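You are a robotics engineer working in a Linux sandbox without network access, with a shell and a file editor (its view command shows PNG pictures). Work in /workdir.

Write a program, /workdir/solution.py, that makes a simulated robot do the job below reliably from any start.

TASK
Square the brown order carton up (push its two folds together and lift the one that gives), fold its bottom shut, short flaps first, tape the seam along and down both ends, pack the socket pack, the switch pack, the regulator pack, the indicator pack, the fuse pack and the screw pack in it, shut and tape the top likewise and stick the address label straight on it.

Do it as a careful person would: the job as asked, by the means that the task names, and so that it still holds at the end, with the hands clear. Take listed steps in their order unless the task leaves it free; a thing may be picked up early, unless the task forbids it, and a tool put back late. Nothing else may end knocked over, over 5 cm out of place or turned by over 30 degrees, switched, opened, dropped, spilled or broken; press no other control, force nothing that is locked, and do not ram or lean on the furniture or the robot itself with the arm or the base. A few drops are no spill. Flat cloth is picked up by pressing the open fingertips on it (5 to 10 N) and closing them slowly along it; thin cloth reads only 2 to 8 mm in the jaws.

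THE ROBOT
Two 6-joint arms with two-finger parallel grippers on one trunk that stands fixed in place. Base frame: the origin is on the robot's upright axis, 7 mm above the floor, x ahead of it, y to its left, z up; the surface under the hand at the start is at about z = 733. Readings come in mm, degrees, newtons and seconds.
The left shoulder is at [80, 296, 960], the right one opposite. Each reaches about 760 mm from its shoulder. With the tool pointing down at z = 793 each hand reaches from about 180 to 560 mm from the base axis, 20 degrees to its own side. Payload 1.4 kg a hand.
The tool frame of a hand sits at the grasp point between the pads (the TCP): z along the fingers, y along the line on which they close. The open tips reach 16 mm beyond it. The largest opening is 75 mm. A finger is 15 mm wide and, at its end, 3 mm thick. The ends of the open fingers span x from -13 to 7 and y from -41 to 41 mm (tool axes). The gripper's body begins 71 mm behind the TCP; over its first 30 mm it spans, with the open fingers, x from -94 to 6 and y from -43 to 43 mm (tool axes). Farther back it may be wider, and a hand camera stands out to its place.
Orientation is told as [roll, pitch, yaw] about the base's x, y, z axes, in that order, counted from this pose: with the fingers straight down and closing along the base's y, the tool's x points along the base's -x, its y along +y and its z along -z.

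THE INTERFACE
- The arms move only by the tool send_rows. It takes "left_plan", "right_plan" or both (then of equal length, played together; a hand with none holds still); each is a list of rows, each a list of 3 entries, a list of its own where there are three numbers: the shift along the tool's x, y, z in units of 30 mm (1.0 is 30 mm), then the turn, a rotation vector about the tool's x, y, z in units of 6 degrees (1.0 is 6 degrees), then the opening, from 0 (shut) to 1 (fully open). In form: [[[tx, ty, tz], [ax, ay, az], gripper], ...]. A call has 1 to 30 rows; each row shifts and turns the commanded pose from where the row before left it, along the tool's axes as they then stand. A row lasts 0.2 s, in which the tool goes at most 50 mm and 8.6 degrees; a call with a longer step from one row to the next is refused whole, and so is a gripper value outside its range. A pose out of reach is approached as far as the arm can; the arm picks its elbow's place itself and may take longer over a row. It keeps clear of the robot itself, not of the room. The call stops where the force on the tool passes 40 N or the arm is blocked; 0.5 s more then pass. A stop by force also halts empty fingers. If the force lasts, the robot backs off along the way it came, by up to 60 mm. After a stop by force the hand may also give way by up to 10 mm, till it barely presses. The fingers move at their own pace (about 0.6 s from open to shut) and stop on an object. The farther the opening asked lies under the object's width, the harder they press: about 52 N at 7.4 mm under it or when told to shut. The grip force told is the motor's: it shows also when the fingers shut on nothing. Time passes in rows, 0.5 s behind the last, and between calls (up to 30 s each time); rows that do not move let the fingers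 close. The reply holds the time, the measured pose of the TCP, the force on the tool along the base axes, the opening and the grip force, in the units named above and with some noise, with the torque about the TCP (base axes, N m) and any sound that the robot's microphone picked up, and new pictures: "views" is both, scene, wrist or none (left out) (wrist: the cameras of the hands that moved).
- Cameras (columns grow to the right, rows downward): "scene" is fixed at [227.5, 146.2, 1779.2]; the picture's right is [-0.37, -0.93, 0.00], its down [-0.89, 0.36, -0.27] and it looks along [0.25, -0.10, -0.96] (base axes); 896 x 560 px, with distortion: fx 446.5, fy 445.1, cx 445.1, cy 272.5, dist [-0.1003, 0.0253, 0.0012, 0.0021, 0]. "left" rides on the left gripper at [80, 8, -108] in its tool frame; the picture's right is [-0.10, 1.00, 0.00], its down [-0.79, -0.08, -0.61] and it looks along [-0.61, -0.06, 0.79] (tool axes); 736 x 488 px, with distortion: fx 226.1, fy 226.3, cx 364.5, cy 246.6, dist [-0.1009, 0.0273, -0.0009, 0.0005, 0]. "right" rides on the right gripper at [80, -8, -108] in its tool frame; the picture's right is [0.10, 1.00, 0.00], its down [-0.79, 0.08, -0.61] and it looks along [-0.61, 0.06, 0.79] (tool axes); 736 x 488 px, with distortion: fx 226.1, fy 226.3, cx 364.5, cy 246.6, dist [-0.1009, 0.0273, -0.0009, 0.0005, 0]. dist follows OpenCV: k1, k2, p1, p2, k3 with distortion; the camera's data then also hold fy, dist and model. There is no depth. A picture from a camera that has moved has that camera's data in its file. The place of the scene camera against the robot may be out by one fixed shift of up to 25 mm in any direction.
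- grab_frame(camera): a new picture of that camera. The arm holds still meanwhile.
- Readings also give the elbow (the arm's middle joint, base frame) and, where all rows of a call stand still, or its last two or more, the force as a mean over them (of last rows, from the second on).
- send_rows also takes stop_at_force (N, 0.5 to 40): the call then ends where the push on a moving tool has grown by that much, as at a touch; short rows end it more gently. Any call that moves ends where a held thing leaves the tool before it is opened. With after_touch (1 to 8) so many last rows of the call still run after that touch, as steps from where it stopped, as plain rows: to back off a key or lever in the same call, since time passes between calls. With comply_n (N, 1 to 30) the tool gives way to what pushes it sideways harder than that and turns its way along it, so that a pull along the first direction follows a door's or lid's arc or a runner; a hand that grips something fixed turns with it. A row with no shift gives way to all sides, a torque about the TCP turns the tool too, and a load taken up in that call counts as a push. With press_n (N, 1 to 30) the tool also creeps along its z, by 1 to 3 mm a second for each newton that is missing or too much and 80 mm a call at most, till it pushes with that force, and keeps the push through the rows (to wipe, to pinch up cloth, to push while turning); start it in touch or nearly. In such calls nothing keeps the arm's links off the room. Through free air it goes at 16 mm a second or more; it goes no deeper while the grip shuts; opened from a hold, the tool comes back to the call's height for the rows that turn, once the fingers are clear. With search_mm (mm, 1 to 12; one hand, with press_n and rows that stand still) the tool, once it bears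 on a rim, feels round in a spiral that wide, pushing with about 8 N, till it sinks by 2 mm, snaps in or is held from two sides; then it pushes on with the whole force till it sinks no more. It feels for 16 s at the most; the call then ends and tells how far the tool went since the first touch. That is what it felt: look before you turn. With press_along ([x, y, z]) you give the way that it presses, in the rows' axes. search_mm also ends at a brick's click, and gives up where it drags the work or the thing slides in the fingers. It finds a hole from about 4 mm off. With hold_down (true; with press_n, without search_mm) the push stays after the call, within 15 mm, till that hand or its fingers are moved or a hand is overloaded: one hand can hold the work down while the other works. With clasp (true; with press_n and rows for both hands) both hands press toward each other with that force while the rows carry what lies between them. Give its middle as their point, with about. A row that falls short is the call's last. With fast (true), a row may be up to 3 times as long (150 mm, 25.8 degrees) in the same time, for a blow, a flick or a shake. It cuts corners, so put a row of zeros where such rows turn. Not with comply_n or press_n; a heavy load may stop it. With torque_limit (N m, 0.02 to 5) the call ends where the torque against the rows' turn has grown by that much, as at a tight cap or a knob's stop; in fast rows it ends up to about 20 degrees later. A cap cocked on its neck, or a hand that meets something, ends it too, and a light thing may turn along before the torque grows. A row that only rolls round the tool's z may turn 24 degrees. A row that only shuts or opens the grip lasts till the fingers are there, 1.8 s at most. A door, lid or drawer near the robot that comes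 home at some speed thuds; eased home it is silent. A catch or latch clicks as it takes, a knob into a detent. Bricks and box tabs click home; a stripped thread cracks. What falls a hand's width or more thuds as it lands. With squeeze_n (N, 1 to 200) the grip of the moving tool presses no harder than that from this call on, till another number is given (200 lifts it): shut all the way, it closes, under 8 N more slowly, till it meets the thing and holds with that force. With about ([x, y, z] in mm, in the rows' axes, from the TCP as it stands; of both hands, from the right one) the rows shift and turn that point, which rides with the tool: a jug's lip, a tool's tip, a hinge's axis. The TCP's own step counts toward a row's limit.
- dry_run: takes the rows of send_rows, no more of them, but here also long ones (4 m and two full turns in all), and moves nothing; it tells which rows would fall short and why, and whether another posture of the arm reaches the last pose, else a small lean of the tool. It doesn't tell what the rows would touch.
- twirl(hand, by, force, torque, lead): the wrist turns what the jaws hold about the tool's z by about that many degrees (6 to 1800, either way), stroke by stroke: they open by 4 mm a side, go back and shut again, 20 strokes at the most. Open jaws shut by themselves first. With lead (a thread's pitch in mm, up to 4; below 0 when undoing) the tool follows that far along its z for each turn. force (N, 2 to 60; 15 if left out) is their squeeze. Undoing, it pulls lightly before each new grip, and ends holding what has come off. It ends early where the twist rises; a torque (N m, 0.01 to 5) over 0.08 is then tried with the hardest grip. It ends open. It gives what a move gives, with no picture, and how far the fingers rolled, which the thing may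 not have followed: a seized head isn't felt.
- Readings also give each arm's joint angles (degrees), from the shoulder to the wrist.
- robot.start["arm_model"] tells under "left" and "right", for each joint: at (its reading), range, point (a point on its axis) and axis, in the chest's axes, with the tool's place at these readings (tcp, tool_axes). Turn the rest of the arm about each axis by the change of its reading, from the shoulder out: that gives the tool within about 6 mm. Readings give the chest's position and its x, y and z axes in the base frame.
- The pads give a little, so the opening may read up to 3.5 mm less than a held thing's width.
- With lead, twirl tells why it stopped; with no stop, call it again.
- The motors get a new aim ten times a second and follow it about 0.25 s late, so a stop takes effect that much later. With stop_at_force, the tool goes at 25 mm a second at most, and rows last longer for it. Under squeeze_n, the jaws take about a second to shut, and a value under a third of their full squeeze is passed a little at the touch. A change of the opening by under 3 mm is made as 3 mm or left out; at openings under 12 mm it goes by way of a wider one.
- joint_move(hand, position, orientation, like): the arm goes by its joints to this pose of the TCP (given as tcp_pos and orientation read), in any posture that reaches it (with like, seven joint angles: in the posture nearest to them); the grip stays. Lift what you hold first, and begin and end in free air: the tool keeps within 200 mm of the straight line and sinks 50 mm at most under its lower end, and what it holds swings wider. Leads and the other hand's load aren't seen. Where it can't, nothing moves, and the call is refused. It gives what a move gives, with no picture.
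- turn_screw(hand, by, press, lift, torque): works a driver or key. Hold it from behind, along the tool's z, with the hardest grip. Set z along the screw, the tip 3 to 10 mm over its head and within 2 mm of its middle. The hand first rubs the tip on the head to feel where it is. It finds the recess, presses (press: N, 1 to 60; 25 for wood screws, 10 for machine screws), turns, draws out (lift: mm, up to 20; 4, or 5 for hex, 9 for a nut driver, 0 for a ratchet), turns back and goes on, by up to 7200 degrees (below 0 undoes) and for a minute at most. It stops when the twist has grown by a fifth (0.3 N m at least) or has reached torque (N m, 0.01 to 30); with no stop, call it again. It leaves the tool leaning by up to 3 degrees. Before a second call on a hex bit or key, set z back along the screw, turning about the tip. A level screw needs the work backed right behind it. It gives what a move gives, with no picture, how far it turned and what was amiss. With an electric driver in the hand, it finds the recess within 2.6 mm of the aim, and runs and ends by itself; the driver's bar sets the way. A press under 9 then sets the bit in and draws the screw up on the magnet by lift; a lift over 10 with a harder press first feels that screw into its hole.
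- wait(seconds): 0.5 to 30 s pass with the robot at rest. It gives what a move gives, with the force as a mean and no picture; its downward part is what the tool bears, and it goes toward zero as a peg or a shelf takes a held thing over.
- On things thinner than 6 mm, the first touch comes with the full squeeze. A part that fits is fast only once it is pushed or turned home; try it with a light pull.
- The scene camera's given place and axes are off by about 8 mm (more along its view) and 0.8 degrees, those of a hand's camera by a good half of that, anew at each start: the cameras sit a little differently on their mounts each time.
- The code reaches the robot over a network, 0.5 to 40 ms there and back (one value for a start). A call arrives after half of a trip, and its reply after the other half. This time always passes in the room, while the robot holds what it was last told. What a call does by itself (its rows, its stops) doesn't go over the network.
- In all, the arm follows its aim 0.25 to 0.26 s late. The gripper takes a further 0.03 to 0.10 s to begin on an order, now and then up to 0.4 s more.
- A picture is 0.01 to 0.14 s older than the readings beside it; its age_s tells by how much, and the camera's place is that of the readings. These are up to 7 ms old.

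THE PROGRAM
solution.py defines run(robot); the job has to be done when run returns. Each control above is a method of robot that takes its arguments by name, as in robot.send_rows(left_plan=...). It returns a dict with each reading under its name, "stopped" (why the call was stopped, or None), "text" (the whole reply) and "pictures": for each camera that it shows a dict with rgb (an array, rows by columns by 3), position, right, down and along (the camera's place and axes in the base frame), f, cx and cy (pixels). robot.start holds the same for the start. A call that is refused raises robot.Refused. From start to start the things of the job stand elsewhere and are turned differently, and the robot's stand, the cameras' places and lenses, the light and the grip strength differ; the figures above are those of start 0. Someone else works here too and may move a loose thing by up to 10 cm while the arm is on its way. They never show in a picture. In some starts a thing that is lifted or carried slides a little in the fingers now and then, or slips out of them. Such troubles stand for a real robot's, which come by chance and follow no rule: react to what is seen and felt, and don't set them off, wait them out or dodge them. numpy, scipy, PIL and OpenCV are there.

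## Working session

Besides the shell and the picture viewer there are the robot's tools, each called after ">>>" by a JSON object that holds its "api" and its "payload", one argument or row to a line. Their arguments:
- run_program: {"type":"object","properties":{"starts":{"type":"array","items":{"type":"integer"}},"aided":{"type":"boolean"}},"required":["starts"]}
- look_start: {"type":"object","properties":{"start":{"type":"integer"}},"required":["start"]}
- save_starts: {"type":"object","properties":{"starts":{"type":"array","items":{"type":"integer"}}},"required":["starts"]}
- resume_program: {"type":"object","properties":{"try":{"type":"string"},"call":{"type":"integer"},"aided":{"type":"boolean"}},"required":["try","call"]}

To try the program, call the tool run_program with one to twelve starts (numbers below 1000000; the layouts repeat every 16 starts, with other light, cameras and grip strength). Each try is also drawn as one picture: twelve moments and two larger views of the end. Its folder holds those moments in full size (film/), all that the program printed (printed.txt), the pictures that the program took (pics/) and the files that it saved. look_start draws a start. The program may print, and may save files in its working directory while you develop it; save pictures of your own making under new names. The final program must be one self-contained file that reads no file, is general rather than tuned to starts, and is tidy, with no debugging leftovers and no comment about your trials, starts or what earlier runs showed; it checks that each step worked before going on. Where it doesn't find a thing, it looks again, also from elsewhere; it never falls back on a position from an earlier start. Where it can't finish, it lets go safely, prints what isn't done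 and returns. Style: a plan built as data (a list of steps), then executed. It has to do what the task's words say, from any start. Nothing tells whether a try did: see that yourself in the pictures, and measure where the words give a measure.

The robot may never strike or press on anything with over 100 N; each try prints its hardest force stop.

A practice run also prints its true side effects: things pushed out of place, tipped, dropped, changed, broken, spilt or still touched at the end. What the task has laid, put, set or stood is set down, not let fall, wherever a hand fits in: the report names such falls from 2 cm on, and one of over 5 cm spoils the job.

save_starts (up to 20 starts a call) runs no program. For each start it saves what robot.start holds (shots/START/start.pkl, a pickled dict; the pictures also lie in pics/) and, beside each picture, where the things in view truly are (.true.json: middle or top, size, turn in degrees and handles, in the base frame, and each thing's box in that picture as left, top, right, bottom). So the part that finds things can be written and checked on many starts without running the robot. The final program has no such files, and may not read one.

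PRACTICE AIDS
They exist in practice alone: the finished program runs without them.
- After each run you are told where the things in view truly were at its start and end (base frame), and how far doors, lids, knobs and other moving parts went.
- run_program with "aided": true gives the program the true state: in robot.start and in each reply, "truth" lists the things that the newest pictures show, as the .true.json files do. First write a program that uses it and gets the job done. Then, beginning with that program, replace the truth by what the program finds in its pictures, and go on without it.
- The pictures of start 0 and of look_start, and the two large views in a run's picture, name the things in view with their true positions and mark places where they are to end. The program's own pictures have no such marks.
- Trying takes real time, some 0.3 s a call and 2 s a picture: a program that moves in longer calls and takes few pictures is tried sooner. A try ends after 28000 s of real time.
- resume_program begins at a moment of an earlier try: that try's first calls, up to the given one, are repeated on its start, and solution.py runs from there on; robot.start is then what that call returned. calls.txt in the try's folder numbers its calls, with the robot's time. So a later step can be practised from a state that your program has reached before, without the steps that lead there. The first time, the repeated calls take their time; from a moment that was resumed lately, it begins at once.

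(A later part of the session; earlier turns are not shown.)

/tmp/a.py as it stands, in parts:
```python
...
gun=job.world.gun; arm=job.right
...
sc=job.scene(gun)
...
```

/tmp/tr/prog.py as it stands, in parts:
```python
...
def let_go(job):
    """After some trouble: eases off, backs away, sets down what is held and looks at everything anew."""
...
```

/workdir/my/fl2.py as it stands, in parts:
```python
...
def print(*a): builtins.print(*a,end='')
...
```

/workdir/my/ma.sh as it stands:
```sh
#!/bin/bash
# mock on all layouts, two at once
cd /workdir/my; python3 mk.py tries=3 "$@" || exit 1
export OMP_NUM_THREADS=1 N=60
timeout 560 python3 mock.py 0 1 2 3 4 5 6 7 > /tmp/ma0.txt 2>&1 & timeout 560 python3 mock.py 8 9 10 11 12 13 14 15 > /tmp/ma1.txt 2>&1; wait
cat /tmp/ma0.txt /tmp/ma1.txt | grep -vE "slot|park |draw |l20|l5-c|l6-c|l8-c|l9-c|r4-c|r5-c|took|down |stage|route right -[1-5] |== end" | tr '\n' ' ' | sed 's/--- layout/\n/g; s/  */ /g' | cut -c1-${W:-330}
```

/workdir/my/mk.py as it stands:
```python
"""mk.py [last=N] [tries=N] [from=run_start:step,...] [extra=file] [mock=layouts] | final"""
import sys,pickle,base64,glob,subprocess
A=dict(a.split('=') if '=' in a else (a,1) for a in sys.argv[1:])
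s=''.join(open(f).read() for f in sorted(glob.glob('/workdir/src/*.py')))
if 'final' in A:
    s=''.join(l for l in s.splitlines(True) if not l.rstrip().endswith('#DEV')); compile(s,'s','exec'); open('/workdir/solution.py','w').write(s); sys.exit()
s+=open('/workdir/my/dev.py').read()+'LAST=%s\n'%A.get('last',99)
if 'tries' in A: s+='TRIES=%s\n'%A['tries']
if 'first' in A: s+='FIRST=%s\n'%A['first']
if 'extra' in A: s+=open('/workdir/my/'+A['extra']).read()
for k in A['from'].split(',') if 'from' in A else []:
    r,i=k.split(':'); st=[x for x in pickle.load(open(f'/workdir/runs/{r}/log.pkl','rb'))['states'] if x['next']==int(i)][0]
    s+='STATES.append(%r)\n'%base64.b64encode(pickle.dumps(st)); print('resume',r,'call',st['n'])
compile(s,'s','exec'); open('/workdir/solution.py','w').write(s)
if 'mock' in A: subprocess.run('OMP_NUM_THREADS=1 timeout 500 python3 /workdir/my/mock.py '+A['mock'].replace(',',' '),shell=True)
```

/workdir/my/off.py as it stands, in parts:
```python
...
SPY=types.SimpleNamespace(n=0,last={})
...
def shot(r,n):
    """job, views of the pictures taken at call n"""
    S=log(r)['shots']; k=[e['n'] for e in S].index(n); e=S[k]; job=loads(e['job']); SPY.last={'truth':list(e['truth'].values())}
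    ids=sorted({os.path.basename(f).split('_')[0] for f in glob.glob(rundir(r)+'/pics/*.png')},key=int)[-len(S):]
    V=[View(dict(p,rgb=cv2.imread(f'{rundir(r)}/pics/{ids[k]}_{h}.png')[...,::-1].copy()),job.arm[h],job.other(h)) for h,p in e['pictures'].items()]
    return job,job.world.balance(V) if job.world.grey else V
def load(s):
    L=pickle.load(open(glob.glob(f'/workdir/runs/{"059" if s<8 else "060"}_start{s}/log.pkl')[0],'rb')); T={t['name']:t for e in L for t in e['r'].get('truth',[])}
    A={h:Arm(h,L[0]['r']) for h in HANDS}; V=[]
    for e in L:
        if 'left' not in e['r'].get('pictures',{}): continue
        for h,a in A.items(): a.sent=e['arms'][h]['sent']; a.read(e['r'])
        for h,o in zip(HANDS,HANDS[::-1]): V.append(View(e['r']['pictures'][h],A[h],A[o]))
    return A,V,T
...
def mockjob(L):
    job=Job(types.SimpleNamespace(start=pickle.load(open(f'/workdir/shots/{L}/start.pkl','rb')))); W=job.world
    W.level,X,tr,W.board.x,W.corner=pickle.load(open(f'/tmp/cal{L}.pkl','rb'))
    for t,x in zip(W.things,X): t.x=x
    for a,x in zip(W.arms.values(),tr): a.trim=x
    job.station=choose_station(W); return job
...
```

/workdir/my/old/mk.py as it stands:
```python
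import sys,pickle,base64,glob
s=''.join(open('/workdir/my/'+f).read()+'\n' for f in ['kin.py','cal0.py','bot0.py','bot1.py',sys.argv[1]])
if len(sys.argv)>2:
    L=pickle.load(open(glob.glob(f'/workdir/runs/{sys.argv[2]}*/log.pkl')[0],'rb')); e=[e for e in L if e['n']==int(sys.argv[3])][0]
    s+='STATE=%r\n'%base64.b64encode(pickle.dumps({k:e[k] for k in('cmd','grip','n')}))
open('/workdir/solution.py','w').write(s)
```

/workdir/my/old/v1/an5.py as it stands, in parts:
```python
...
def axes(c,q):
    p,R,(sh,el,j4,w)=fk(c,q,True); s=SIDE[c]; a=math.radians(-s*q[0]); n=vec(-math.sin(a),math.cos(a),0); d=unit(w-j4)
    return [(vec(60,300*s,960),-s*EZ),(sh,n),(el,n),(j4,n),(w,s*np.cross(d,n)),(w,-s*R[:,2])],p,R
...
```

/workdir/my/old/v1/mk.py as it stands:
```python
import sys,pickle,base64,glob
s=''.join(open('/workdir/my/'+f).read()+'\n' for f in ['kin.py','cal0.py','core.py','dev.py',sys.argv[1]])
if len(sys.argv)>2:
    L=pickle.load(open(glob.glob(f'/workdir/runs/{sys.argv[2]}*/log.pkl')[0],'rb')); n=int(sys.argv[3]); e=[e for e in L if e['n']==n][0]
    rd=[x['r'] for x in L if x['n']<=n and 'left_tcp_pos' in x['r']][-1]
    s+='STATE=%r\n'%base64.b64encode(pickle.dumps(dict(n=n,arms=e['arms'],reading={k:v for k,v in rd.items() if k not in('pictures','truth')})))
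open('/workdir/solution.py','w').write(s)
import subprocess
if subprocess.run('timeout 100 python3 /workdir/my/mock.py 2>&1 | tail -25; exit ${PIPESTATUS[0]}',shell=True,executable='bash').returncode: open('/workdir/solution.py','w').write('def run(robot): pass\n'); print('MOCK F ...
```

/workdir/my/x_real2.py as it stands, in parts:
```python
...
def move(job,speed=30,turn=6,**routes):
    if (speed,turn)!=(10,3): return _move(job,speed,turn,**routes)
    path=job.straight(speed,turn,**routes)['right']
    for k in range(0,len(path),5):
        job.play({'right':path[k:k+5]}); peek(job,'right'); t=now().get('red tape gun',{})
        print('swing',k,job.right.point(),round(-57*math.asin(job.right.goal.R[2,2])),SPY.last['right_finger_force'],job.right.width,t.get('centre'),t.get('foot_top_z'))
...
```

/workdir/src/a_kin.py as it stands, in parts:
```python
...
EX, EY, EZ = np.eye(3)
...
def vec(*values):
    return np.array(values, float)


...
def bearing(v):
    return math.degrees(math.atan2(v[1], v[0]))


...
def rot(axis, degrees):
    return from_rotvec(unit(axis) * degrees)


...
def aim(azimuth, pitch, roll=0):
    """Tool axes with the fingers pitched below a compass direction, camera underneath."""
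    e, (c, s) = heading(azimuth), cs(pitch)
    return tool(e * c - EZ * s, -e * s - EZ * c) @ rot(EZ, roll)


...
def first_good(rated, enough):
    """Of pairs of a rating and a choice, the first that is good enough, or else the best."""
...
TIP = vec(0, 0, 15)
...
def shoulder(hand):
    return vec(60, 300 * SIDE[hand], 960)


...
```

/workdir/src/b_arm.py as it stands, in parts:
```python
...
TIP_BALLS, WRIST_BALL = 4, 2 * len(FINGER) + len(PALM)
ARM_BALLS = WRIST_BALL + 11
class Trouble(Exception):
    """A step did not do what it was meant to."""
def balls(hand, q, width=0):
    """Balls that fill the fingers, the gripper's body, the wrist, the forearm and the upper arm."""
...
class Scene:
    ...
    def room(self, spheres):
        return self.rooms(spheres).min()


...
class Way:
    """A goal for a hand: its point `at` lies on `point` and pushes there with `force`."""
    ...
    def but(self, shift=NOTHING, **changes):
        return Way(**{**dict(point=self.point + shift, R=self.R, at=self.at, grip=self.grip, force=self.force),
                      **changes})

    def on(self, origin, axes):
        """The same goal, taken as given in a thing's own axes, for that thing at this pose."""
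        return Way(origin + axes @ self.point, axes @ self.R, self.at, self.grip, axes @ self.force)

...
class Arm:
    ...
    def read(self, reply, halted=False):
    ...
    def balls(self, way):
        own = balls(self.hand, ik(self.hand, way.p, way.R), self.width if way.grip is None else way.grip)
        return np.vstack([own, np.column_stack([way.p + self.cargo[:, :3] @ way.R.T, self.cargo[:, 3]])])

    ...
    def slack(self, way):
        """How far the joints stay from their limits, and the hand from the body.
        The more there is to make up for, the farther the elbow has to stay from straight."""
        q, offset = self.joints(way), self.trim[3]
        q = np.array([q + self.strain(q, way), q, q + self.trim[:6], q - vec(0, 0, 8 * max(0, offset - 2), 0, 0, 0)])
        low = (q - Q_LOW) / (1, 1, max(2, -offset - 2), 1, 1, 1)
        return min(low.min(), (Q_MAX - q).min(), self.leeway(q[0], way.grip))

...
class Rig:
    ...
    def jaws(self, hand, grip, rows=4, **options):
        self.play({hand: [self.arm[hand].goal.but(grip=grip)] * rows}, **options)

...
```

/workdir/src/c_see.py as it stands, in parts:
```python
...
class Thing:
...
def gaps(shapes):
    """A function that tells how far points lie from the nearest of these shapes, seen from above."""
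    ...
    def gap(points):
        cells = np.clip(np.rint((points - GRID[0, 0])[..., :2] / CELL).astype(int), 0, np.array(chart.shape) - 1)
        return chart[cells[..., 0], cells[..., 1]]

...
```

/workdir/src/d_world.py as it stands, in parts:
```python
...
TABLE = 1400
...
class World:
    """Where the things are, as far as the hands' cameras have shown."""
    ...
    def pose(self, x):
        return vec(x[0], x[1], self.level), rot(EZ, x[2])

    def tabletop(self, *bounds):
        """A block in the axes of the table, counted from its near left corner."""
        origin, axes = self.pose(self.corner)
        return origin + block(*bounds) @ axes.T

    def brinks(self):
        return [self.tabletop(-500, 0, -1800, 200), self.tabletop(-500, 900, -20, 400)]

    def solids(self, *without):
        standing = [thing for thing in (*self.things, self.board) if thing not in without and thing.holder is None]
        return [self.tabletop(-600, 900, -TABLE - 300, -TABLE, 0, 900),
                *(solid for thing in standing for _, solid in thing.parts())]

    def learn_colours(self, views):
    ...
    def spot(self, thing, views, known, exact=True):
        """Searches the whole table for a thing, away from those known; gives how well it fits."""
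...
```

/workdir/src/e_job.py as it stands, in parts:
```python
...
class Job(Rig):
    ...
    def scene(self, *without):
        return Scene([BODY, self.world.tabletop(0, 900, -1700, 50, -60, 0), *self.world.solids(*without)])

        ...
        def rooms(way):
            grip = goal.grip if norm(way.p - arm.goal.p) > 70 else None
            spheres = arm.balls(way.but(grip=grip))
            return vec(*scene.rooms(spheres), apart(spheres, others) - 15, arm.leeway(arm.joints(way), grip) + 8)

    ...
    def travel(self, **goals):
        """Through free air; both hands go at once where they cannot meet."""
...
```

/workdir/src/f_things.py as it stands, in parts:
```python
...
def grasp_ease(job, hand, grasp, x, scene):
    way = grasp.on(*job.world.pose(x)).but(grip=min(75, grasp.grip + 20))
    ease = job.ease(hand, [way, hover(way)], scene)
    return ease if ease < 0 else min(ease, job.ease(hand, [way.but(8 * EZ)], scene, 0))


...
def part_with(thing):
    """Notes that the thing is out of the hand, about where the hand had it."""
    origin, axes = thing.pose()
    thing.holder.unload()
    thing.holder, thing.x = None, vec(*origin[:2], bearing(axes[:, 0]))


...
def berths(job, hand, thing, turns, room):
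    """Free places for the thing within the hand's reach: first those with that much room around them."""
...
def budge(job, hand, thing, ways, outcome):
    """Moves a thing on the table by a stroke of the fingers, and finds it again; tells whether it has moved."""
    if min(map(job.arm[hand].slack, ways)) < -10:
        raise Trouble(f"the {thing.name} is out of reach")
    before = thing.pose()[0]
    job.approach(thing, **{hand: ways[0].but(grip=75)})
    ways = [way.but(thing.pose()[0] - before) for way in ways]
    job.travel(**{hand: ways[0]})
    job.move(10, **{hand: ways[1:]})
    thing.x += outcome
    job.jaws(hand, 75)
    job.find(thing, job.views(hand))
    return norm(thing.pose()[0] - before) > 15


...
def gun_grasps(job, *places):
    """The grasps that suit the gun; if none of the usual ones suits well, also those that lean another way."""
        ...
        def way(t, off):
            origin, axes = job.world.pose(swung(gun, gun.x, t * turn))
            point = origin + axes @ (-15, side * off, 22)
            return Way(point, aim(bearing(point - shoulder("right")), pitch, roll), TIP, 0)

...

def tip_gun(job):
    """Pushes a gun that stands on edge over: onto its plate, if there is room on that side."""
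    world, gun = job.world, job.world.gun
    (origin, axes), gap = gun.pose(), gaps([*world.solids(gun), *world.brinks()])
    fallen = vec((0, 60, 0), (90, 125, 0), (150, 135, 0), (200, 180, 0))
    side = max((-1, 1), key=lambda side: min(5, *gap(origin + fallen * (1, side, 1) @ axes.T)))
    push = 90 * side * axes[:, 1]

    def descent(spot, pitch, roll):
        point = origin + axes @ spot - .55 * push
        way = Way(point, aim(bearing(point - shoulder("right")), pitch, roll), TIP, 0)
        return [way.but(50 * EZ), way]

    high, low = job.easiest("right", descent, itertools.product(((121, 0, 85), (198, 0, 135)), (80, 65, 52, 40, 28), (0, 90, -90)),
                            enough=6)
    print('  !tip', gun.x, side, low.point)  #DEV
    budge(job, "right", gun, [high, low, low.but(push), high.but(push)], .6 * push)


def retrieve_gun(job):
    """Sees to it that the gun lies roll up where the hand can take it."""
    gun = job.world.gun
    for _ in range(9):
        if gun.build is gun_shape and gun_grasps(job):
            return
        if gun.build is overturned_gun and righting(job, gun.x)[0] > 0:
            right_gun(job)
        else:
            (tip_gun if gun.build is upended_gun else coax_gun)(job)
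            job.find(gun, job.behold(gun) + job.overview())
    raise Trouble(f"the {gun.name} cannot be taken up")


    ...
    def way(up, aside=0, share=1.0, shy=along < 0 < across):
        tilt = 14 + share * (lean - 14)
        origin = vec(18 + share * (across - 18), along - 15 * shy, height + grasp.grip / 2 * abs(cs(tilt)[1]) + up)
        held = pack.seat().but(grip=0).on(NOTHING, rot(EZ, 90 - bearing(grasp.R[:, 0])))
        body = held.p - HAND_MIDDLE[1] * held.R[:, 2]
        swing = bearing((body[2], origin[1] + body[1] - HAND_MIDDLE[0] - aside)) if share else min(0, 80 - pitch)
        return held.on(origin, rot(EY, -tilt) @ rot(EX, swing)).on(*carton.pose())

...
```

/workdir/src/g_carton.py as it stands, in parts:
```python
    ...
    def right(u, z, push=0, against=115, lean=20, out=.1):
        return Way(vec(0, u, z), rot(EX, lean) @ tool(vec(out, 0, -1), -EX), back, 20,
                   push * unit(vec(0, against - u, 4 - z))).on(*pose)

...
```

```bash
cd /workdir && cat > my/x_edge.py <<'E'
# practice: stand the gun on edge, then retrieve it
def upend(job):
    W=job.world; gun=W.gun; A=rot(EY,-21)@rot(EX,-90); scene=job.scene(gun)
    for g in gun_grasps(job):
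        g2=Way(A@g.point+(0,-27.5,36),rot(EX,14)@A@g.R,grip=20); gun.build=upended_gun
        x=next((x for x in berths(job,'right',gun,(90,80,100,70,110),50)[:400] if grasp_ease(job,'right',g2,x,scene)>0),None)
        gun.build=gun_shape
        if x is not None: break
    print('place',x)
    if x is None: raise SystemExit
    take_gun(job,g); way=g2.on(*W.pose(x)).but(grip=0)
    job.travel(right=way.but(90*EZ)); job.move(10,right=way); part_with(gun); gun.x=x.copy(); job.jaws('right',38,8)
    job.move(6,right=[way.but(-45*way.R[:,2],grip=38),way.but(60*EZ-60*way.R[:,2],grip=38),way.but(190*EZ-60*way.R[:,2],grip=38)])
_plan=make_plan
def look(job):
    let_go(job); gun=job.world.gun; print('LIES',gun.build.__name__,gun.x,SPY.T.get('red tape gun'))
make_plan=lambda:[_plan()[0],('upend',upend),('look',look),('retrieve',park_gun)]
E
cat > /tmp/t2.py <<'E'
exec(open('/workdir/my/off.py').read()); exec(open('/workdir/my/x_edge.py').read())
def take_gun(*a): raise SystemExit
for L in (0,1,3,4,6,9,10,12):
    job=mockjob(L)
    try: print(L,end=' '); upend(job)
    except SystemExit: pass
E
timeout 100 python3 /tmp/t2.py; python3 my/mk.py tries=2 extra=x_edge.py
```

```text
0 place [577 -354 84]
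1 place [580 -300 80]
3 place [579 -327 87]
4 place [569 -192 82]
6 place [302 -633 16]
9 place [284 -688 10]
10 place [579 -327 67]
12 place [385 -625 25]
```

>>> {"api": "run_program", "payload": {
  "starts": [289,294,297,300],
  "aided": true
}}

```text
start 289: the program ran to its end; ended at 153 s after 63 calls; force stops 0; side effects: none; picture: runs/136_start289/film.png
truly, at the start (base frame, mm): brown order carton middle [482.0, 87.0, 745.0], turned -107.0 degrees; socket pack middle [334.0, 183.0, 765.0], turned -130.0 degrees; brown order carton inside top [437.0, 101.0, 822.0], turned -107.0 degrees; switch pack middle [494.0, 296.0, 765.0], turned -165.0 degrees; regulator pack middle [672.0, 69.0, 764.0], turned 118.0 degrees; indicator pack middle [610.0, 266.0, 757.0], turned -176.0 degrees; fuse pack middle [698.0, 334.0, 759.0], turned 173.0 degrees; screw pack middle [688.0, -26.0, 758.0], turned -125.0 degrees; address label middle [605.0, -518.0, 818.0], turned -98.0 degrees; brown order carton back bottom flap middle [350.0, -29.0, 754.0], turned to 0.0 degrees (shut 90.0, open 0.0); brown order carton right bottom flap middle [344.0, -64.0, 747.0], turned to -0.0 degrees (shut 90.0, open 0.0); brown order carton back wall middle [438.0, -56.0, 754.0], turned to 178.0 degrees (shut 90.0, open 0.0); brown order carton front bottom flap middle [394.0, 114.0, 745.0], turned to 0.0 degrees (shut 90.0, open 0.0); brown order carton back top flap middle [525.0, -83.0, 754.0], turned to 0.0 degrees (shut 90.0, open 0.0); brown order carton left bottom flap middle [408.0, 146.0, 751.0], turned to 0.0 degrees (shut 90.0, open 0.0); brown order carton left wall middle [492.0, 121.0, 751.0], turned to 2.0 degrees (shut 90.0, open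 0.0)
truly, at the end (base frame, mm): brown order carton middle [482.0, 87.0, 745.0], turned -107.0 degrees; socket pack middle [334.0, 183.0, 765.0], turned -130.0 degrees; brown order carton inside top [437.0, 101.0, 822.0], turned -107.0 degrees; switch pack middle [494.0, 296.0, 765.0], turned -165.0 degrees; regulator pack middle [672.0, 69.0, 764.0], turned 118.0 degrees; indicator pack middle [610.0, 266.0, 757.0], turned -176.0 degrees; fuse pack middle [698.0, 334.0, 759.0], turned 173.0 degrees; screw pack middle [688.0, -26.0, 758.0], turned -125.0 degrees; address label middle [605.0, -518.0, 818.0], turned -98.0 degrees
truly, parts that move: brown order carton back bottom flap turns from 90 (shut) to 0 (open) degrees: 0 at the start, 0 to 0 on the way, 0 at the end; brown order carton right bottom flap turns from 90 (shut) to 0 (open) degrees: -0 at the start, -0 to -0 on the way, -0 at the end; brown order carton back wall turns from 90 (shut) to 0 (open) degrees: 178 at the start, 178 to 178 on the way, 178 at the end; brown order carton front bottom flap turns from 90 (shut) to 0 (open) degrees: 0 at the start, 0 to 0 on the way, 0 at the end; brown order carton back top flap turns from 90 (shut) to 0 (open) degrees: 0 at the start, 0 to 0 on the way, 0 at the end; brown order carton left bottom flap turns from 90 (shut) to 0 (open) degrees: 0 at the start, 0 to 0 on the way, 0 at the end; brown order carton left wall turns from 90 (shut) to 0 (open) degrees: 2 at the start, 2 to 2 on the way, 2 at the end; brown order carton right wall turns from 90 (shut) to 0 (open) degrees: 2 at the start, 2 to 2 on the way, 2 at the end

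start 294: the program ran to its end; ended at 234 s after 103 calls; force stops 0; side effects: none; picture: runs/136_start294/film.png
truly, at the start (base frame, mm): brown order carton middle [427.0, 55.0, 744.0], turned -86.0 degrees; socket pack middle [499.0, 358.0, 765.0], turned -110.0 degrees; brown order carton inside top [380.0, 51.0, 821.0], turned -86.0 degrees; switch pack middle [389.0, 435.0, 765.0], turned -139.0 degrees; regulator pack middle [399.0, 272.0, 764.0], turned 33.0 degrees; indicator pack middle [494.0, 244.0, 757.0], turned -35.0 degrees; fuse pack middle [601.0, 265.0, 759.0], turned 12.0 degrees; screw pack middle [277.0, 410.0, 758.0], turned -1.0 degrees; address label middle [443.0, -443.0, 818.0], turned -88.0 degrees; brown order carton front bottom flap middle [336.0, 48.0, 744.0], turned to 0.0 degrees (shut 90.0, open 0.0); brown order carton back bottom flap middle [346.0, -101.0, 753.0], turned to 0.0 degrees (shut 90.0, open 0.0); brown order carton left bottom flap middle [338.0, 84.0, 751.0], turned to 0.0 degrees (shut 90.0, open 0.0); brown order carton right bottom flap middle [353.0, -136.0, 747.0], turned to -0.0 degrees (shut 90.0, open 0.0); brown order carton back wall middle [437.0, -95.0, 753.0], turned to 178.0 degrees (shut 90.0, open 0.0); brown order carton left wall middle [425.0, 90.0, 751.0], turned to 2.0 degrees (shut 90.0, open 0.0); brown order carton front top flap middle [518.0, 61.0, 744.0], turned to 0.0 degrees (shut 90.0, open 0.0)
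truly, at the end (base frame, mm): brown order carton middle [427.0, 55.0, 744.0], turned -86.0 degrees; socket pack middle [499.0, 358.0, 765.0], turned -110.0 degrees; brown order carton inside top [380.0, 51.0, 821.0], turned -86.0 degrees; switch pack middle [389.0, 435.0, 765.0], turned -139.0 degrees; regulator pack middle [399.0, 272.0, 764.0], turned 33.0 degrees; indicator pack middle [494.0, 244.0, 757.0], turned -35.0 degrees; fuse pack middle [601.0, 265.0, 759.0], turned 12.0 degrees; screw pack middle [277.0, 410.0, 758.0], turned -1.0 degrees; address label middle [443.0, -443.0, 818.0], turned -88.0 degrees; red tape gun middle [624.0, -380.0, 772.0], turned -72.0 degrees; label feeder middle [469.0, -442.0, 780.0], turned -88.0 degrees; brown order carton right top flap middle [527.0, -124.0, 747.0], turned to -0.0 degrees (shut 90.0, open 0.0); brown order carton back top flap middle [529.0, -89.0, 753.0], turned to 0.0 degrees (shut 90.0, open 0.0); brown order carton back wall middle [437.0, -95.0, 753.0], turned to 178.0 degrees (shut 90.0, open 0.0); brown order carton back bottom flap middle [346.0, -101.0, 753.0], turned to 0.0 degrees (shut 90.0, open 0.0); brown order carton front top flap middle [518.0, 61.0, 744.0], turned to 0.0 degrees (shut 90.0, open 0.0)
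truly, parts that move: brown order carton front bottom flap turns from 90 (shut) to 0 (open) degrees: 0 at the start, 0 to 0 on the way, 0 at the end; brown order carton back bottom flap turns from 90 (shut) to 0 (open) degrees: 0 at the start, 0 to 0 on the way, 0 at the end; brown order carton left bottom flap turns from 90 (shut) to 0 (open) degrees: 0 at the start, 0 to 0 on the way, 0 at the end; brown order carton right bottom flap turns from 90 (shut) to 0 (open) degrees: -0 at the start, -0 to -0 on the way, -0 at the end; brown order carton back wall turns from 90 (shut) to 0 (open) degrees: 178 at the start, 178 to 178 on the way, 178 at the end; brown order carton left wall turns from 90 (shut) to 0 (open) degrees: 2 at the start, 2 to 2 on the way, 2 at the end; brown order carton front top flap turns from 90 (shut) to 0 (open) degrees: 0 at the start, 0 to 0 on the way, 0 at the end; brown order carton right top flap turns from 90 (shut) to 0 (open) degrees: -0 at the start, -0 to -0 on the way, -0 at the end

start 297: the program ran to its end; ended at 301 s after 128 calls; force stops 1, the hardest at 40 N; side effects: none; picture: runs/136_start297/film.png
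truly, at the start (base frame, mm): brown order carton middle [393.0, 2.0, 735.0], turned -93.0 degrees; socket pack middle [305.0, 208.0, 755.0], turned -88.0 degrees; brown order carton inside top [346.0, 5.0, 811.0], turned -93.0 degrees; switch pack middle [317.0, 401.0, 755.0], turned 124.0 degrees; regulator pack middle [598.0, 79.0, 754.0], turned 57.0 degrees; indicator pack middle [490.0, 281.0, 747.0], turned 145.0 degrees; fuse pack middle [420.0, 174.0, 749.0], turned -61.0 degrees; screw pack middle [608.0, 161.0, 748.0], turned -24.0 degrees; address label middle [438.0, -506.0, 808.0], turned -93.0 degrees; brown order carton left bottom flap middle [308.0, 42.0, 741.0], turned to 0.0 degrees (shut 90.0, open 0.0); brown order carton back bottom flap middle [293.0, -142.0, 744.0], turned to 0.0 degrees (shut 90.0, open 0.0); brown order carton left wall middle [395.0, 37.0, 741.0], turned to 2.0 degrees (shut 90.0, open 0.0); brown order carton front bottom flap middle [302.0, 7.0, 735.0], turned to 0.0 degrees (shut 90.0, open 0.0); brown order carton right bottom flap middle [295.0, -178.0, 737.0], turned to -0.0 degrees (shut 90.0, open 0.0); brown order carton back wall middle [384.0, -148.0, 744.0], turned to 178.0 degrees (shut 90.0, open 0.0); brown order carton left top flap middle [482.0, 32.0, 741.0], turned to 0.0 degrees (shut 90.0, open 0.0)
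truly, at the end (base frame, mm): socket pack middle [305.0, 208.0, 755.0], turned -88.0 degrees; brown order carton inside top [346.0, 5.0, 811.0], turned -93.0 degrees; switch pack middle [317.0, 401.0, 755.0], turned 124.0 degrees; regulator pack middle [598.0, 79.0, 754.0], turned 57.0 degrees; indicator pack middle [490.0, 281.0, 747.0], turned 145.0 degrees; fuse pack middle [420.0, 174.0, 749.0], turned -61.0 degrees; screw pack middle [608.0, 161.0, 748.0], turned -24.0 degrees; address label middle [438.0, -506.0, 808.0], turned -93.0 degrees; red tape gun middle [407.0, -672.0, 762.0], turned 2.0 degrees; label feeder middle [464.0, -508.0, 770.0], turned -93.0 degrees
truly, parts that move: brown order carton left bottom flap turns from 90 (shut) to 0 (open) degrees: 0 at the start, 0 to 0 on the way, 0 at the end; brown order carton back bottom flap turns from 90 (shut) to 0 (open) degrees: 0 at the start, 0 to 0 on the way, 0 at the end; brown order carton left wall turns from 90 (shut) to 0 (open) degrees: 2 at the start, 2 to 2 on the way, 2 at the end; brown order carton front bottom flap turns from 90 (shut) to 0 (open) degrees: 0 at the start, 0 to 0 on the way, 0 at the end; brown order carton right bottom flap turns from 90 (shut) to 0 (open) degrees: -0 at the start, -0 to -0 on the way, -0 at the end; brown order carton back wall turns from 90 (shut) to 0 (open) degrees: 178 at the start, 178 to 178 on the way, 178 at the end; brown order carton left top flap turns from 90 (shut) to 0 (open) degrees: 0 at the start, 0 to 0 on the way, 0 at the end; brown order carton right wall turns from 90 (shut) to 0 (open) degrees: 2 at the start, 2 to 2 on the way, 2 at the end

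start 300: the program ran to its end; ended at 271 s after 116 calls; force stops 0; side effects: none; picture: runs/136_start300/film.png
truly, at the start (base frame, mm): brown order carton middle [356.0, 48.0, 746.0], turned -82.0 degrees; socket pack middle [352.0, 236.0, 766.0], turned 82.0 degrees; brown order carton inside top [310.0, 42.0, 823.0], turned -82.0 degrees; switch pack middle [344.0, 477.0, 766.0], turned -52.0 degrees; regulator pack middle [481.0, 269.0, 765.0], turned -144.0 degrees; indicator pack middle [505.0, 408.0, 758.0], turned 131.0 degrees; fuse pack middle [632.0, 131.0, 760.0], turned -121.0 degrees; screw pack middle [595.0, 283.0, 759.0], turned 53.0 degrees; address label middle [628.0, -434.0, 819.0], turned -87.0 degrees; brown order carton back bottom flap middle [286.0, -113.0, 755.0], turned to 0.0 degrees (shut 90.0, open 0.0); brown order carton front bottom flap middle [266.0, 35.0, 746.0], turned to 0.0 degrees (shut 90.0, open 0.0); brown order carton back wall middle [377.0, -100.0, 755.0], turned to 178.0 degrees (shut 90.0, open 0.0); brown order carton left bottom flap middle [265.0, 71.0, 753.0], turned to 0.0 degrees (shut 90.0, open 0.0); brown order carton left wall middle [352.0, 83.0, 753.0], turned to 2.0 degrees (shut 90.0, open 0.0); brown order carton back top flap middle [467.0, -88.0, 755.0], turned to 0.0 degrees (shut 90.0, open 0.0); brown order carton front top flap middle [447.0, 61.0, 746.0], turned to 0.0 degrees (shut 90.0, open 0.0)
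truly, at the end (base frame, mm): brown order carton middle [356.0, 48.0, 746.0], turned -82.0 degrees; socket pack middle [352.0, 236.0, 766.0], turned 82.0 degrees; brown order carton inside top [310.0, 42.0, 823.0], turned -82.0 degrees; switch pack middle [344.0, 477.0, 766.0], turned -52.0 degrees; regulator pack middle [481.0, 269.0, 765.0], turned -144.0 degrees; indicator pack middle [505.0, 408.0, 758.0], turned 131.0 degrees; fuse pack middle [632.0, 131.0, 760.0], turned -121.0 degrees; screw pack middle [595.0, 283.0, 759.0], turned 53.0 degrees; address label middle [628.0, -434.0, 819.0], turned -87.0 degrees; red tape gun middle [479.0, -450.0, 773.0], turned 78.0 degrees; label feeder middle [654.0, -433.0, 782.0], turned -87.0 degrees; brown order carton right top flap middle [468.0, -123.0, 749.0], turned to -0.0 degrees (shut 90.0, open 0.0); brown order carton right bottom flap middle [295.0, -147.0, 749.0], turned to -0.0 degrees (shut 90.0, open 0.0); brown order carton back top flap middle [467.0, -88.0, 755.0], turned to 0.0 degrees (shut 90.0, open 0.0); brown order carton back wall middle [377.0, -100.0, 755.0], turned to 178.0 degrees (shut 90.0, open 0.0)
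truly, parts that move: brown order carton back bottom flap turns from 90 (shut) to 0 (open) degrees: 0 at the start, 0 to 0 on the way, 0 at the end; brown order carton front bottom flap turns from 90 (shut) to 0 (open) degrees: 0 at the start, 0 to 0 on the way, 0 at the end; brown order carton back wall turns from 90 (shut) to 0 (open) degrees: 178 at the start, 178 to 178 on the way, 178 at the end; brown order carton left bottom flap turns from 90 (shut) to 0 (open) degrees: 0 at the start, 0 to 0 on the way, 0 at the end; brown order carton left wall turns from 90 (shut) to 0 (open) degrees: 2 at the start, 2 to 2 on the way, 2 at the end; brown order carton back top flap turns from 90 (shut) to 0 (open) degrees: 0 at the start, 0 to 0 on the way, 0 at the end; brown order carton front top flap turns from 90 (shut) to 0 (open) degrees: 0 at the start, 0 to 0 on the way, 0 at the end; brown order carton left top flap turns from 90 (shut) to 0 (open) degrees: 0 at the start, 0 to 0 on the way, 0 at the end
```

```bash
cd /workdir && for d in runs/136_*; do echo "## $d"; cut -c1-230 $d/out.txt | grep -vE '!ease|gauge|see (socket|switch|regul|indic|fuse|screw)' | head -30; done
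```

```text
## runs/136_start289
0 == 0 survey the table t0 real 0
29 == 1 upend t48 real 150
29 place [580 -300 80]
34    took tape gun miss [-0 -0 -0] width 21.8 held err [0 1 2]
39 == 2 look t107 real 191
51 LIES upended_gun [586 -298 85] {'name': 'red tape gun', 'centre': [593.0, -208.0, 792.0], 'size': [307.0, 125.0, 58.0], 'yaw': 85.0, 'tilt': 90, 'foot_top_z': [679.0, 906.0], 'handles': [[584.0, -301.0, 775.0]]}
51 == 3 retrieve t125 real 219
51   !tip [586 -298 85] -1 [547 -174 833]
51 retrieve: the tape gun is out of reach
63   !tip [586 -299 85] -1 [547 -174 833]
63 retrieve: the tape gun is out of reach
63 FAILED
63 == end t152 real 244
## runs/136_start294
0 == 0 survey the table t0 real 0
29 == 1 upend t48 real 147
29 place [302 -633 16]
34    took tape gun miss [-1 1 0] width 21.9 held err [-1 1 1]
40   !limit right [-32 52 137 -89 132 -57] [330 -629 793]
44 == 2 look t110 real 192
56 LIES upended_gun [306 -639 21] {'name': 'red tape gun', 'centre': [393.0, -602.0, 792.0], 'size': [307.0, 125.0, 58.0], 'yaw': 21.0, 'tilt': 90, 'foot_top_z': [679.0, 905.0], 'handles': [[305.0, -634.0, 774.0]]}
56 == 3 retrieve t129 real 222
56   !tip [306 -639 21] -1 [402 -550 831]
59    see tape [308 -639 21] d [2 -1 0] 0.55 err [-4 14 -0] 
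61   >> ['the right forearm leant on something, up to 7 N']
62   >> ['the right forearm leant on something, up to 5 N']
63    see tape [330 -704 24] d [3 -14 3] 0.22 err [4 0 19] 
65    see tape [324 -703 25] d [-3 -14 4] 0.48 err [-2 1 20] 
73    see tape [326 -703 5] d [2 1 -20] 0.70  
73   !coax [326 -703 5] [57 57 0] -30
88   park [580 -300 288]
88   !leaning [41 -24 -88]
93    took tape gun miss [3 2 9] width 21.9 held err [-0 0 -2]
99    down [0 0 4] held err [1 1 -1]
103 == end t233 real 314
## runs/136_start297
0 == 0 survey the table t0 real 0
29 == 1 upend t48 real 140
29 place [247 -667 7]
34    took tape gun miss [-3 1 -1] width 21.8 held err [-5 2 -2]
45 == 2 look t110 real 185
57    see tape [226 -645 2] d [-21 22 -5] 0.62  
57 LIES upended_gun [226 -645 2] {'name': 'red tape gun', 'centre': [321.0, -635.0, 782.0], 'size': [307.0, 125.0, 58.0], 'yaw': 3.0, 'tilt': 90, 'foot_top_z': [669.0, 896.0], 'handles': [[228.0, -639.0, 765.0]]}
57 == 3 retrieve t129 real 212
57   !tip [226 -645 2] -1 [345 -590 822]
60    see tape [226 -644 2] d [1 1 -0] 0.52 err [-0 18 -1] 
64    see tape [258 -703 -7] d [30 -5 -9] 0.07 err [28 -4 -5] 
66    see tape [232 -680 -2] d [4 18 -4] 0.61 err [2 19 0] 
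74   !tip [232 -680 -2] -1 [355 -635 822]
77    see tape [231 -682 -2] d [-2 -2 0] 0.54 err [1 16 0] 
79   >> ['the right forearm leant on something, up to 23 N', 'stopped in row 13 (right hand): the arm was blocked; the commanded pose is now the measured one']
79 retrieve: stopped in row 13 (right hand): the arm was blocked; the commanded pose is now the measured one
91    see tape [226 -759 2] d [-5 -77 4] 0.50  
91   !coax [226 -759 2] [28 28 0] -45
106   !coax [247 -737 0] [57 57 0] -30
113    see tape [313 -695 2] d [12 -10 2] 0.50 err [1 3 1] 
121   park [267 -585 66]
121   !leaning [0 -26 -97]
124   !landed [0 1 9]
128   >> ['stopped in row 6 (right hand): the force on the tool passed its limit at 40 N (the readings are from after the stop); the commanded pose is now the me']
128 retrieve: stopped in row 6 (right hand): the force on the tool passed its limit at 40 N (the readings are from after the stop); the commanded pose is now the measured one
128 FAILED
128 == end t301 real 353
## runs/136_start300
0 == 0 survey the table t0 real 0
29 == 1 upend t48 real 146
29 place [385 -625 25]
34    took tape gun miss [-1 1 0] width 21.8 held err [-2 3 0]
45 == 2 look t110 real 193
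57 LIES upended_gun [392 -634 31] {'name': 'red tape gun', 'centre': [469.0, -580.0, 794.0], 'size': [307.0, 125.0, 58.0], 'yaw': 32.0, 'tilt': 90, 'foot_top_z': [680.0, 907.0], 'handles': [[390.0, -629.0, 776.0]]}
57 == 3 retrieve t128 real 223
57   !tip [392 -634 31] -1 [470 -529 832]
59    see tape [394 -634 31] d [1 -0 0] 0.58 err [-6 14 -0] 
60   !limit right [-39 70 6 86 87 81] [518 -606 882]
61   !limit right [-39 70 6 86 87 81] [518 -606 882]
62   !limit right [-39 70 6 86 87 81] [518 -606 882]
63    see tape [429 -709 30] d [7 -29 -2] 0.30 err [4 -0 22] 
63   !route right -1 (0, 1) [2, 16] [285 -467 1137]
63   !limit right [-38 64 15 83 88 74] [518 -606 947]
71    see tape [427 -706 8] d [-2 3 -22] 0.71  
71   !coax [427 -706 8] [21 77 0] -30
78    see tape [432 -669 3] d [-17 -37 -6] 0.46 err [4 3 1] 
86   !coax [430 -670 3] [10 39 0] -30
93    see tape [432 -652 -1] d [-8 -19 -5] 0.50 err [4 -2 2] 
101   park [479 -542 78]
101   !leaning [21 -25 -94]
106    took tape gun miss [4 0 6] width 21.8 held err [5 3 -4]
112    down [3 -1 2] held err [4 -1 -5]
116 == end t271 real 344
```

```bash
cd /workdir && python3 - <<'E'
p='src/f_things.py'; s=open(p).read()
old=s[s.index("def tip_gun(job):"):s.index("def retrieve_gun(job):")]
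new='''def tip_gun(job):
    """Pushes a gun that stands on edge over, by its roll or its nose: onto its plate, if there is room for that."""
    gun, scenes = job.world.gun, (job.scene(), job.scene(job.world.gun))
    (origin, axes), gap = gun.pose(), gaps([*job.world.solids(gun), *job.world.brinks()])
    fallen, spots = vec((0, 60, 0), (90, 125, 0), (150, 135, 0), (200, 180, 0)), vec((121, 0, 85), (198, 0, 135))
    sides = sorted((-1, 1), key=lambda side: gap(origin + fallen * (1, side, 1) @ axes.T).min() < 5)

    def rated(side, spot, pitch, roll):
        first, last = (Way(point, aim(bearing(point - shoulder("right")), pitch, roll), TIP, 0)
                       for across in (-50, 35) for point in [origin + axes @ (spot + side * across * EY)])
        legs = [first.but(50 * EZ), first], [last, last.but(50 * EZ)]
        return min(job.ease("right", leg, scene) for leg, scene in zip(legs, scenes)), sum(legs, [])

    ease, ways = first_good(itertools.starmap(rated, itertools.product(sides, spots, (80, 65, 52, 40, 28), (0, 90, -90))), 12)
    print('  !tip', gun.x, round(ease), ways[1].point, ways[2].point)  #DEV
    if ease < 0:
        raise Trouble(f"the {gun.name} cannot be tipped over")
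    budge(job, "right", gun, ways, .7 * (ways[2].point - ways[1].point))


'''
s=s.replace(old,new)
s=s.replace('''    if min(map(job.arm[hand].slack, ways)) < -10:
        raise Trouble(f"the {thing.name} is out of reach")
    before = thing.pose()[0]
''','''    arm, scene, before = job.arm[hand], job.scene(thing), thing.pose()[0]
    if any(arm.slack(way) < -10 or scene.room(arm.balls(way)[WRIST_BALL:ARM_BALLS]) < 0 for way in ways):
        raise Trouble(f"the {thing.name} is out of reach")
''')
open(p,'w').write(s)
E
cat > /tmp/t3.py <<'E'
exec(open('/workdir/my/off.py').read())
def budge(job,hand,thing,ways,out): print('    ',[(round(job.right.slack(w)),round(job.scene(thing).room(job.right.balls(w)[WRIST_BALL:]))) for w in ways],100*ways[0].R[:,2])
for r,n in (('136_start289',63),('136_start294',59),('136_start297',60),('136_start297',77),('136_start300',59)):
    job,v=shot(r,n); print(r,job.world.corner,job.world.tabletop(200,201,-TABLE-1,-TABLE)[0,0]); tip_gun(job)
for r,n in (('136_start294',63),('136_start297',64),('136_start297',127)):
    job,v=shot(r,n); a=job.right; w=a.goal.but(-50*EZ); B=a.balls(w); sc=job.scene(job.world.gun); print(r,w.point,sc.rooms(B),sc.rooms(B[WRIST_BALL:]))
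E
timeout 100 python3 /tmp/t3.py
```

```text
136_start289 [287 615 -0] [475 -787 748]
  !tip [586 -298 85] 20 [546 -173 833] [631 -181 833]
     [(26, 60), (29, 58), (14, 47), (10, 48)] [41 11 -91]
136_start294 [204 679 2] [453 -714 746]
  !tip [306 -639 21] 14 [402 -549 831] [432 -629 831]
     [(35, 62), (35, 61), (25, 52), (21, 53)] [14 -10 -98]
136_start297 [241 656 -4] [343 -756 737]
  !tip [226 -645 2] 14 [345 -590 822] [348 -675 822]
     [(14, 63), (15, 62), (10, 55), (9, 57)] [12 -12 -98]
136_start297 [241 656 -4] [343 -756 737]
  !tip [232 -680 -2] 30 [355 -634 822] [352 -719 822]
     [(19, 66), (20, 64), (16, 60), (16, 62)] [41 -46 -79]
136_start300 [252 685 2] [489 -710 747]
  !tip [392 -634 31] 15 [470 -528 832] [514 -601 832]
     [(31, 60), (35, 59), (19, 48), (14, 48)] [37 -21 -91]
136_start294 [436 -635 831] [50 78 -19 210 183 183 286 83 105 716 639 470 619 494 673 329] [50 194 -16 210 183 183 286 158 157 716 639 470 621 494 673 408]
136_start297 [349 -679 822] [53 78 -22 203 193 194 279 80 87 473 517 550 657 448 587 303] [53 207 -20 203 193 194 279 158 157 473 517 550 657 448 587 394]
136_start297 [342 -687 781] [47 22 27 197 186 187 276 44 66 467 499 540 647 395 578 323] [47 174 40 197 186 187 276 99 98 467 499 540 647 395 578 323]
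```

```bash
cd /workdir && cat > /tmp/t4.py <<'E'
exec(open('/workdir/my/off.py').read())
for L in range(16):
    A,V,T=load(L); W=World(A); W.level,X,tr,W.board.x,W.corner=pickle.load(open(f'/tmp/cal{L}.pkl','rb'))
    for t,x in zip(W.things,X): t.x=x
    for a,x in zip(A.values(),tr): a.trim=x
    W.learn_colours(V); o=[]
    for b in (gun_shape,overturned_gun,upended_gun):
        W.gun.build=b; o.append('%.2f'%W.spot(W.gun,V,W.things))
    print(L,*o,end=' | ',flush=True)
E
(OMP_NUM_THREADS=1 timeout 280 python3 /tmp/t4.py > /tmp/t4.txt 2>&1 &); bash my/ma.sh; echo; cat /tmp/t4.txt
```

```text
 0 
 1 
 2 
 3 
 4 
 5 9 !route right 0 (0, 3, 9, 1) [16, 16] [186 -196 1138] 
 6 
 7 15 !near r6-carton -14 
 8 23 !route left -3 (0, 2, 4, 1) [16, 16] [191 189 1141] 
 9 
 10 15 !route left 0 (0, 2, 12, 1) [14, 16] [186 219 1126] 
 11 9 !route left -2 (0, 3, 4, 1) [14, 16] [214 180 1139] 
 12 
 13 9 !route right 0 (0, 6, 4, 1) [16, 16] [311 -48 905] 
 14 
 15 13 !near r18-label feeder 1 14 !near r18-label feeder 1 14 !route right 0 (0, 2, 4, 1) [1, 16] [200 -168 1135] 

0 0.69 0.33 0.12 | 1 0.66 0.36 0.04 | 2 0.65 0.32 0.10 | 3 0.68 0.31 0.11 | 4 0.73 0.24 0.10 | 5 0.68 0.23 0.08 | 6 0.61 0.35 0.03 | 7 0.66 0.29 0.12 | 8 0.69 0.34 0.07 | 9 0.64 0.41 0.19 | 10 0.72 0.26 0.10 | 11 0.72 0.27 0.09 | 12 0.70 0.31 0.01 | 13 0.66 0.24 0.13 | 14 0.68 0.25 0.14 | 15 0.66 0.26 0.08 | 
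```

```bash
cd /workdir && python3 my/mk.py final && cp solution.py my/old/final137.py && rm -rf my/old/src137 && cp -r src my/old/src137 && grep -nE "DEV|trace\(|truth|terr\(|note\(|VERBOSE|open\(|pickle|SPY" solution.py; grep -n "print(" solution.py; wc -l solution.py; python3 -m pyflakes solution.py 2>&1 | head; awk 'length>130' solution.py | wc -l; head -20 solution.py
```

```text
1223:                print("The tape gun touched the label feeder.")
2513:        print(f"{title}: {trouble}")
2535:            print("Not done:", "; ".join(title for title, *_ in plan[i:]))
2536 solution.py
python3.13: No module named pyflakes
0
"""Erects an order carton, tapes its bottom, packs it, tapes its top and labels it.

The hand cameras find the things and the arms' own errors. make_plan() lists the steps; run() carries them out
and repeats one that did not work. Lengths are in millimetres, angles in degrees and forces in newtons.
"""
import itertools
import math
from functools import lru_cache, partial

import cv2
import numpy as np

HANDS = ("left", "right")
SIDE = {"left": 1.0, "right": -1.0}
EX, EY, EZ = np.eye(3)
NOTHING = np.zeros(3)
DOWN = np.diag([-1.0, 1.0, -1.0])


# ---------------------------------------------------------------- geometry
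```

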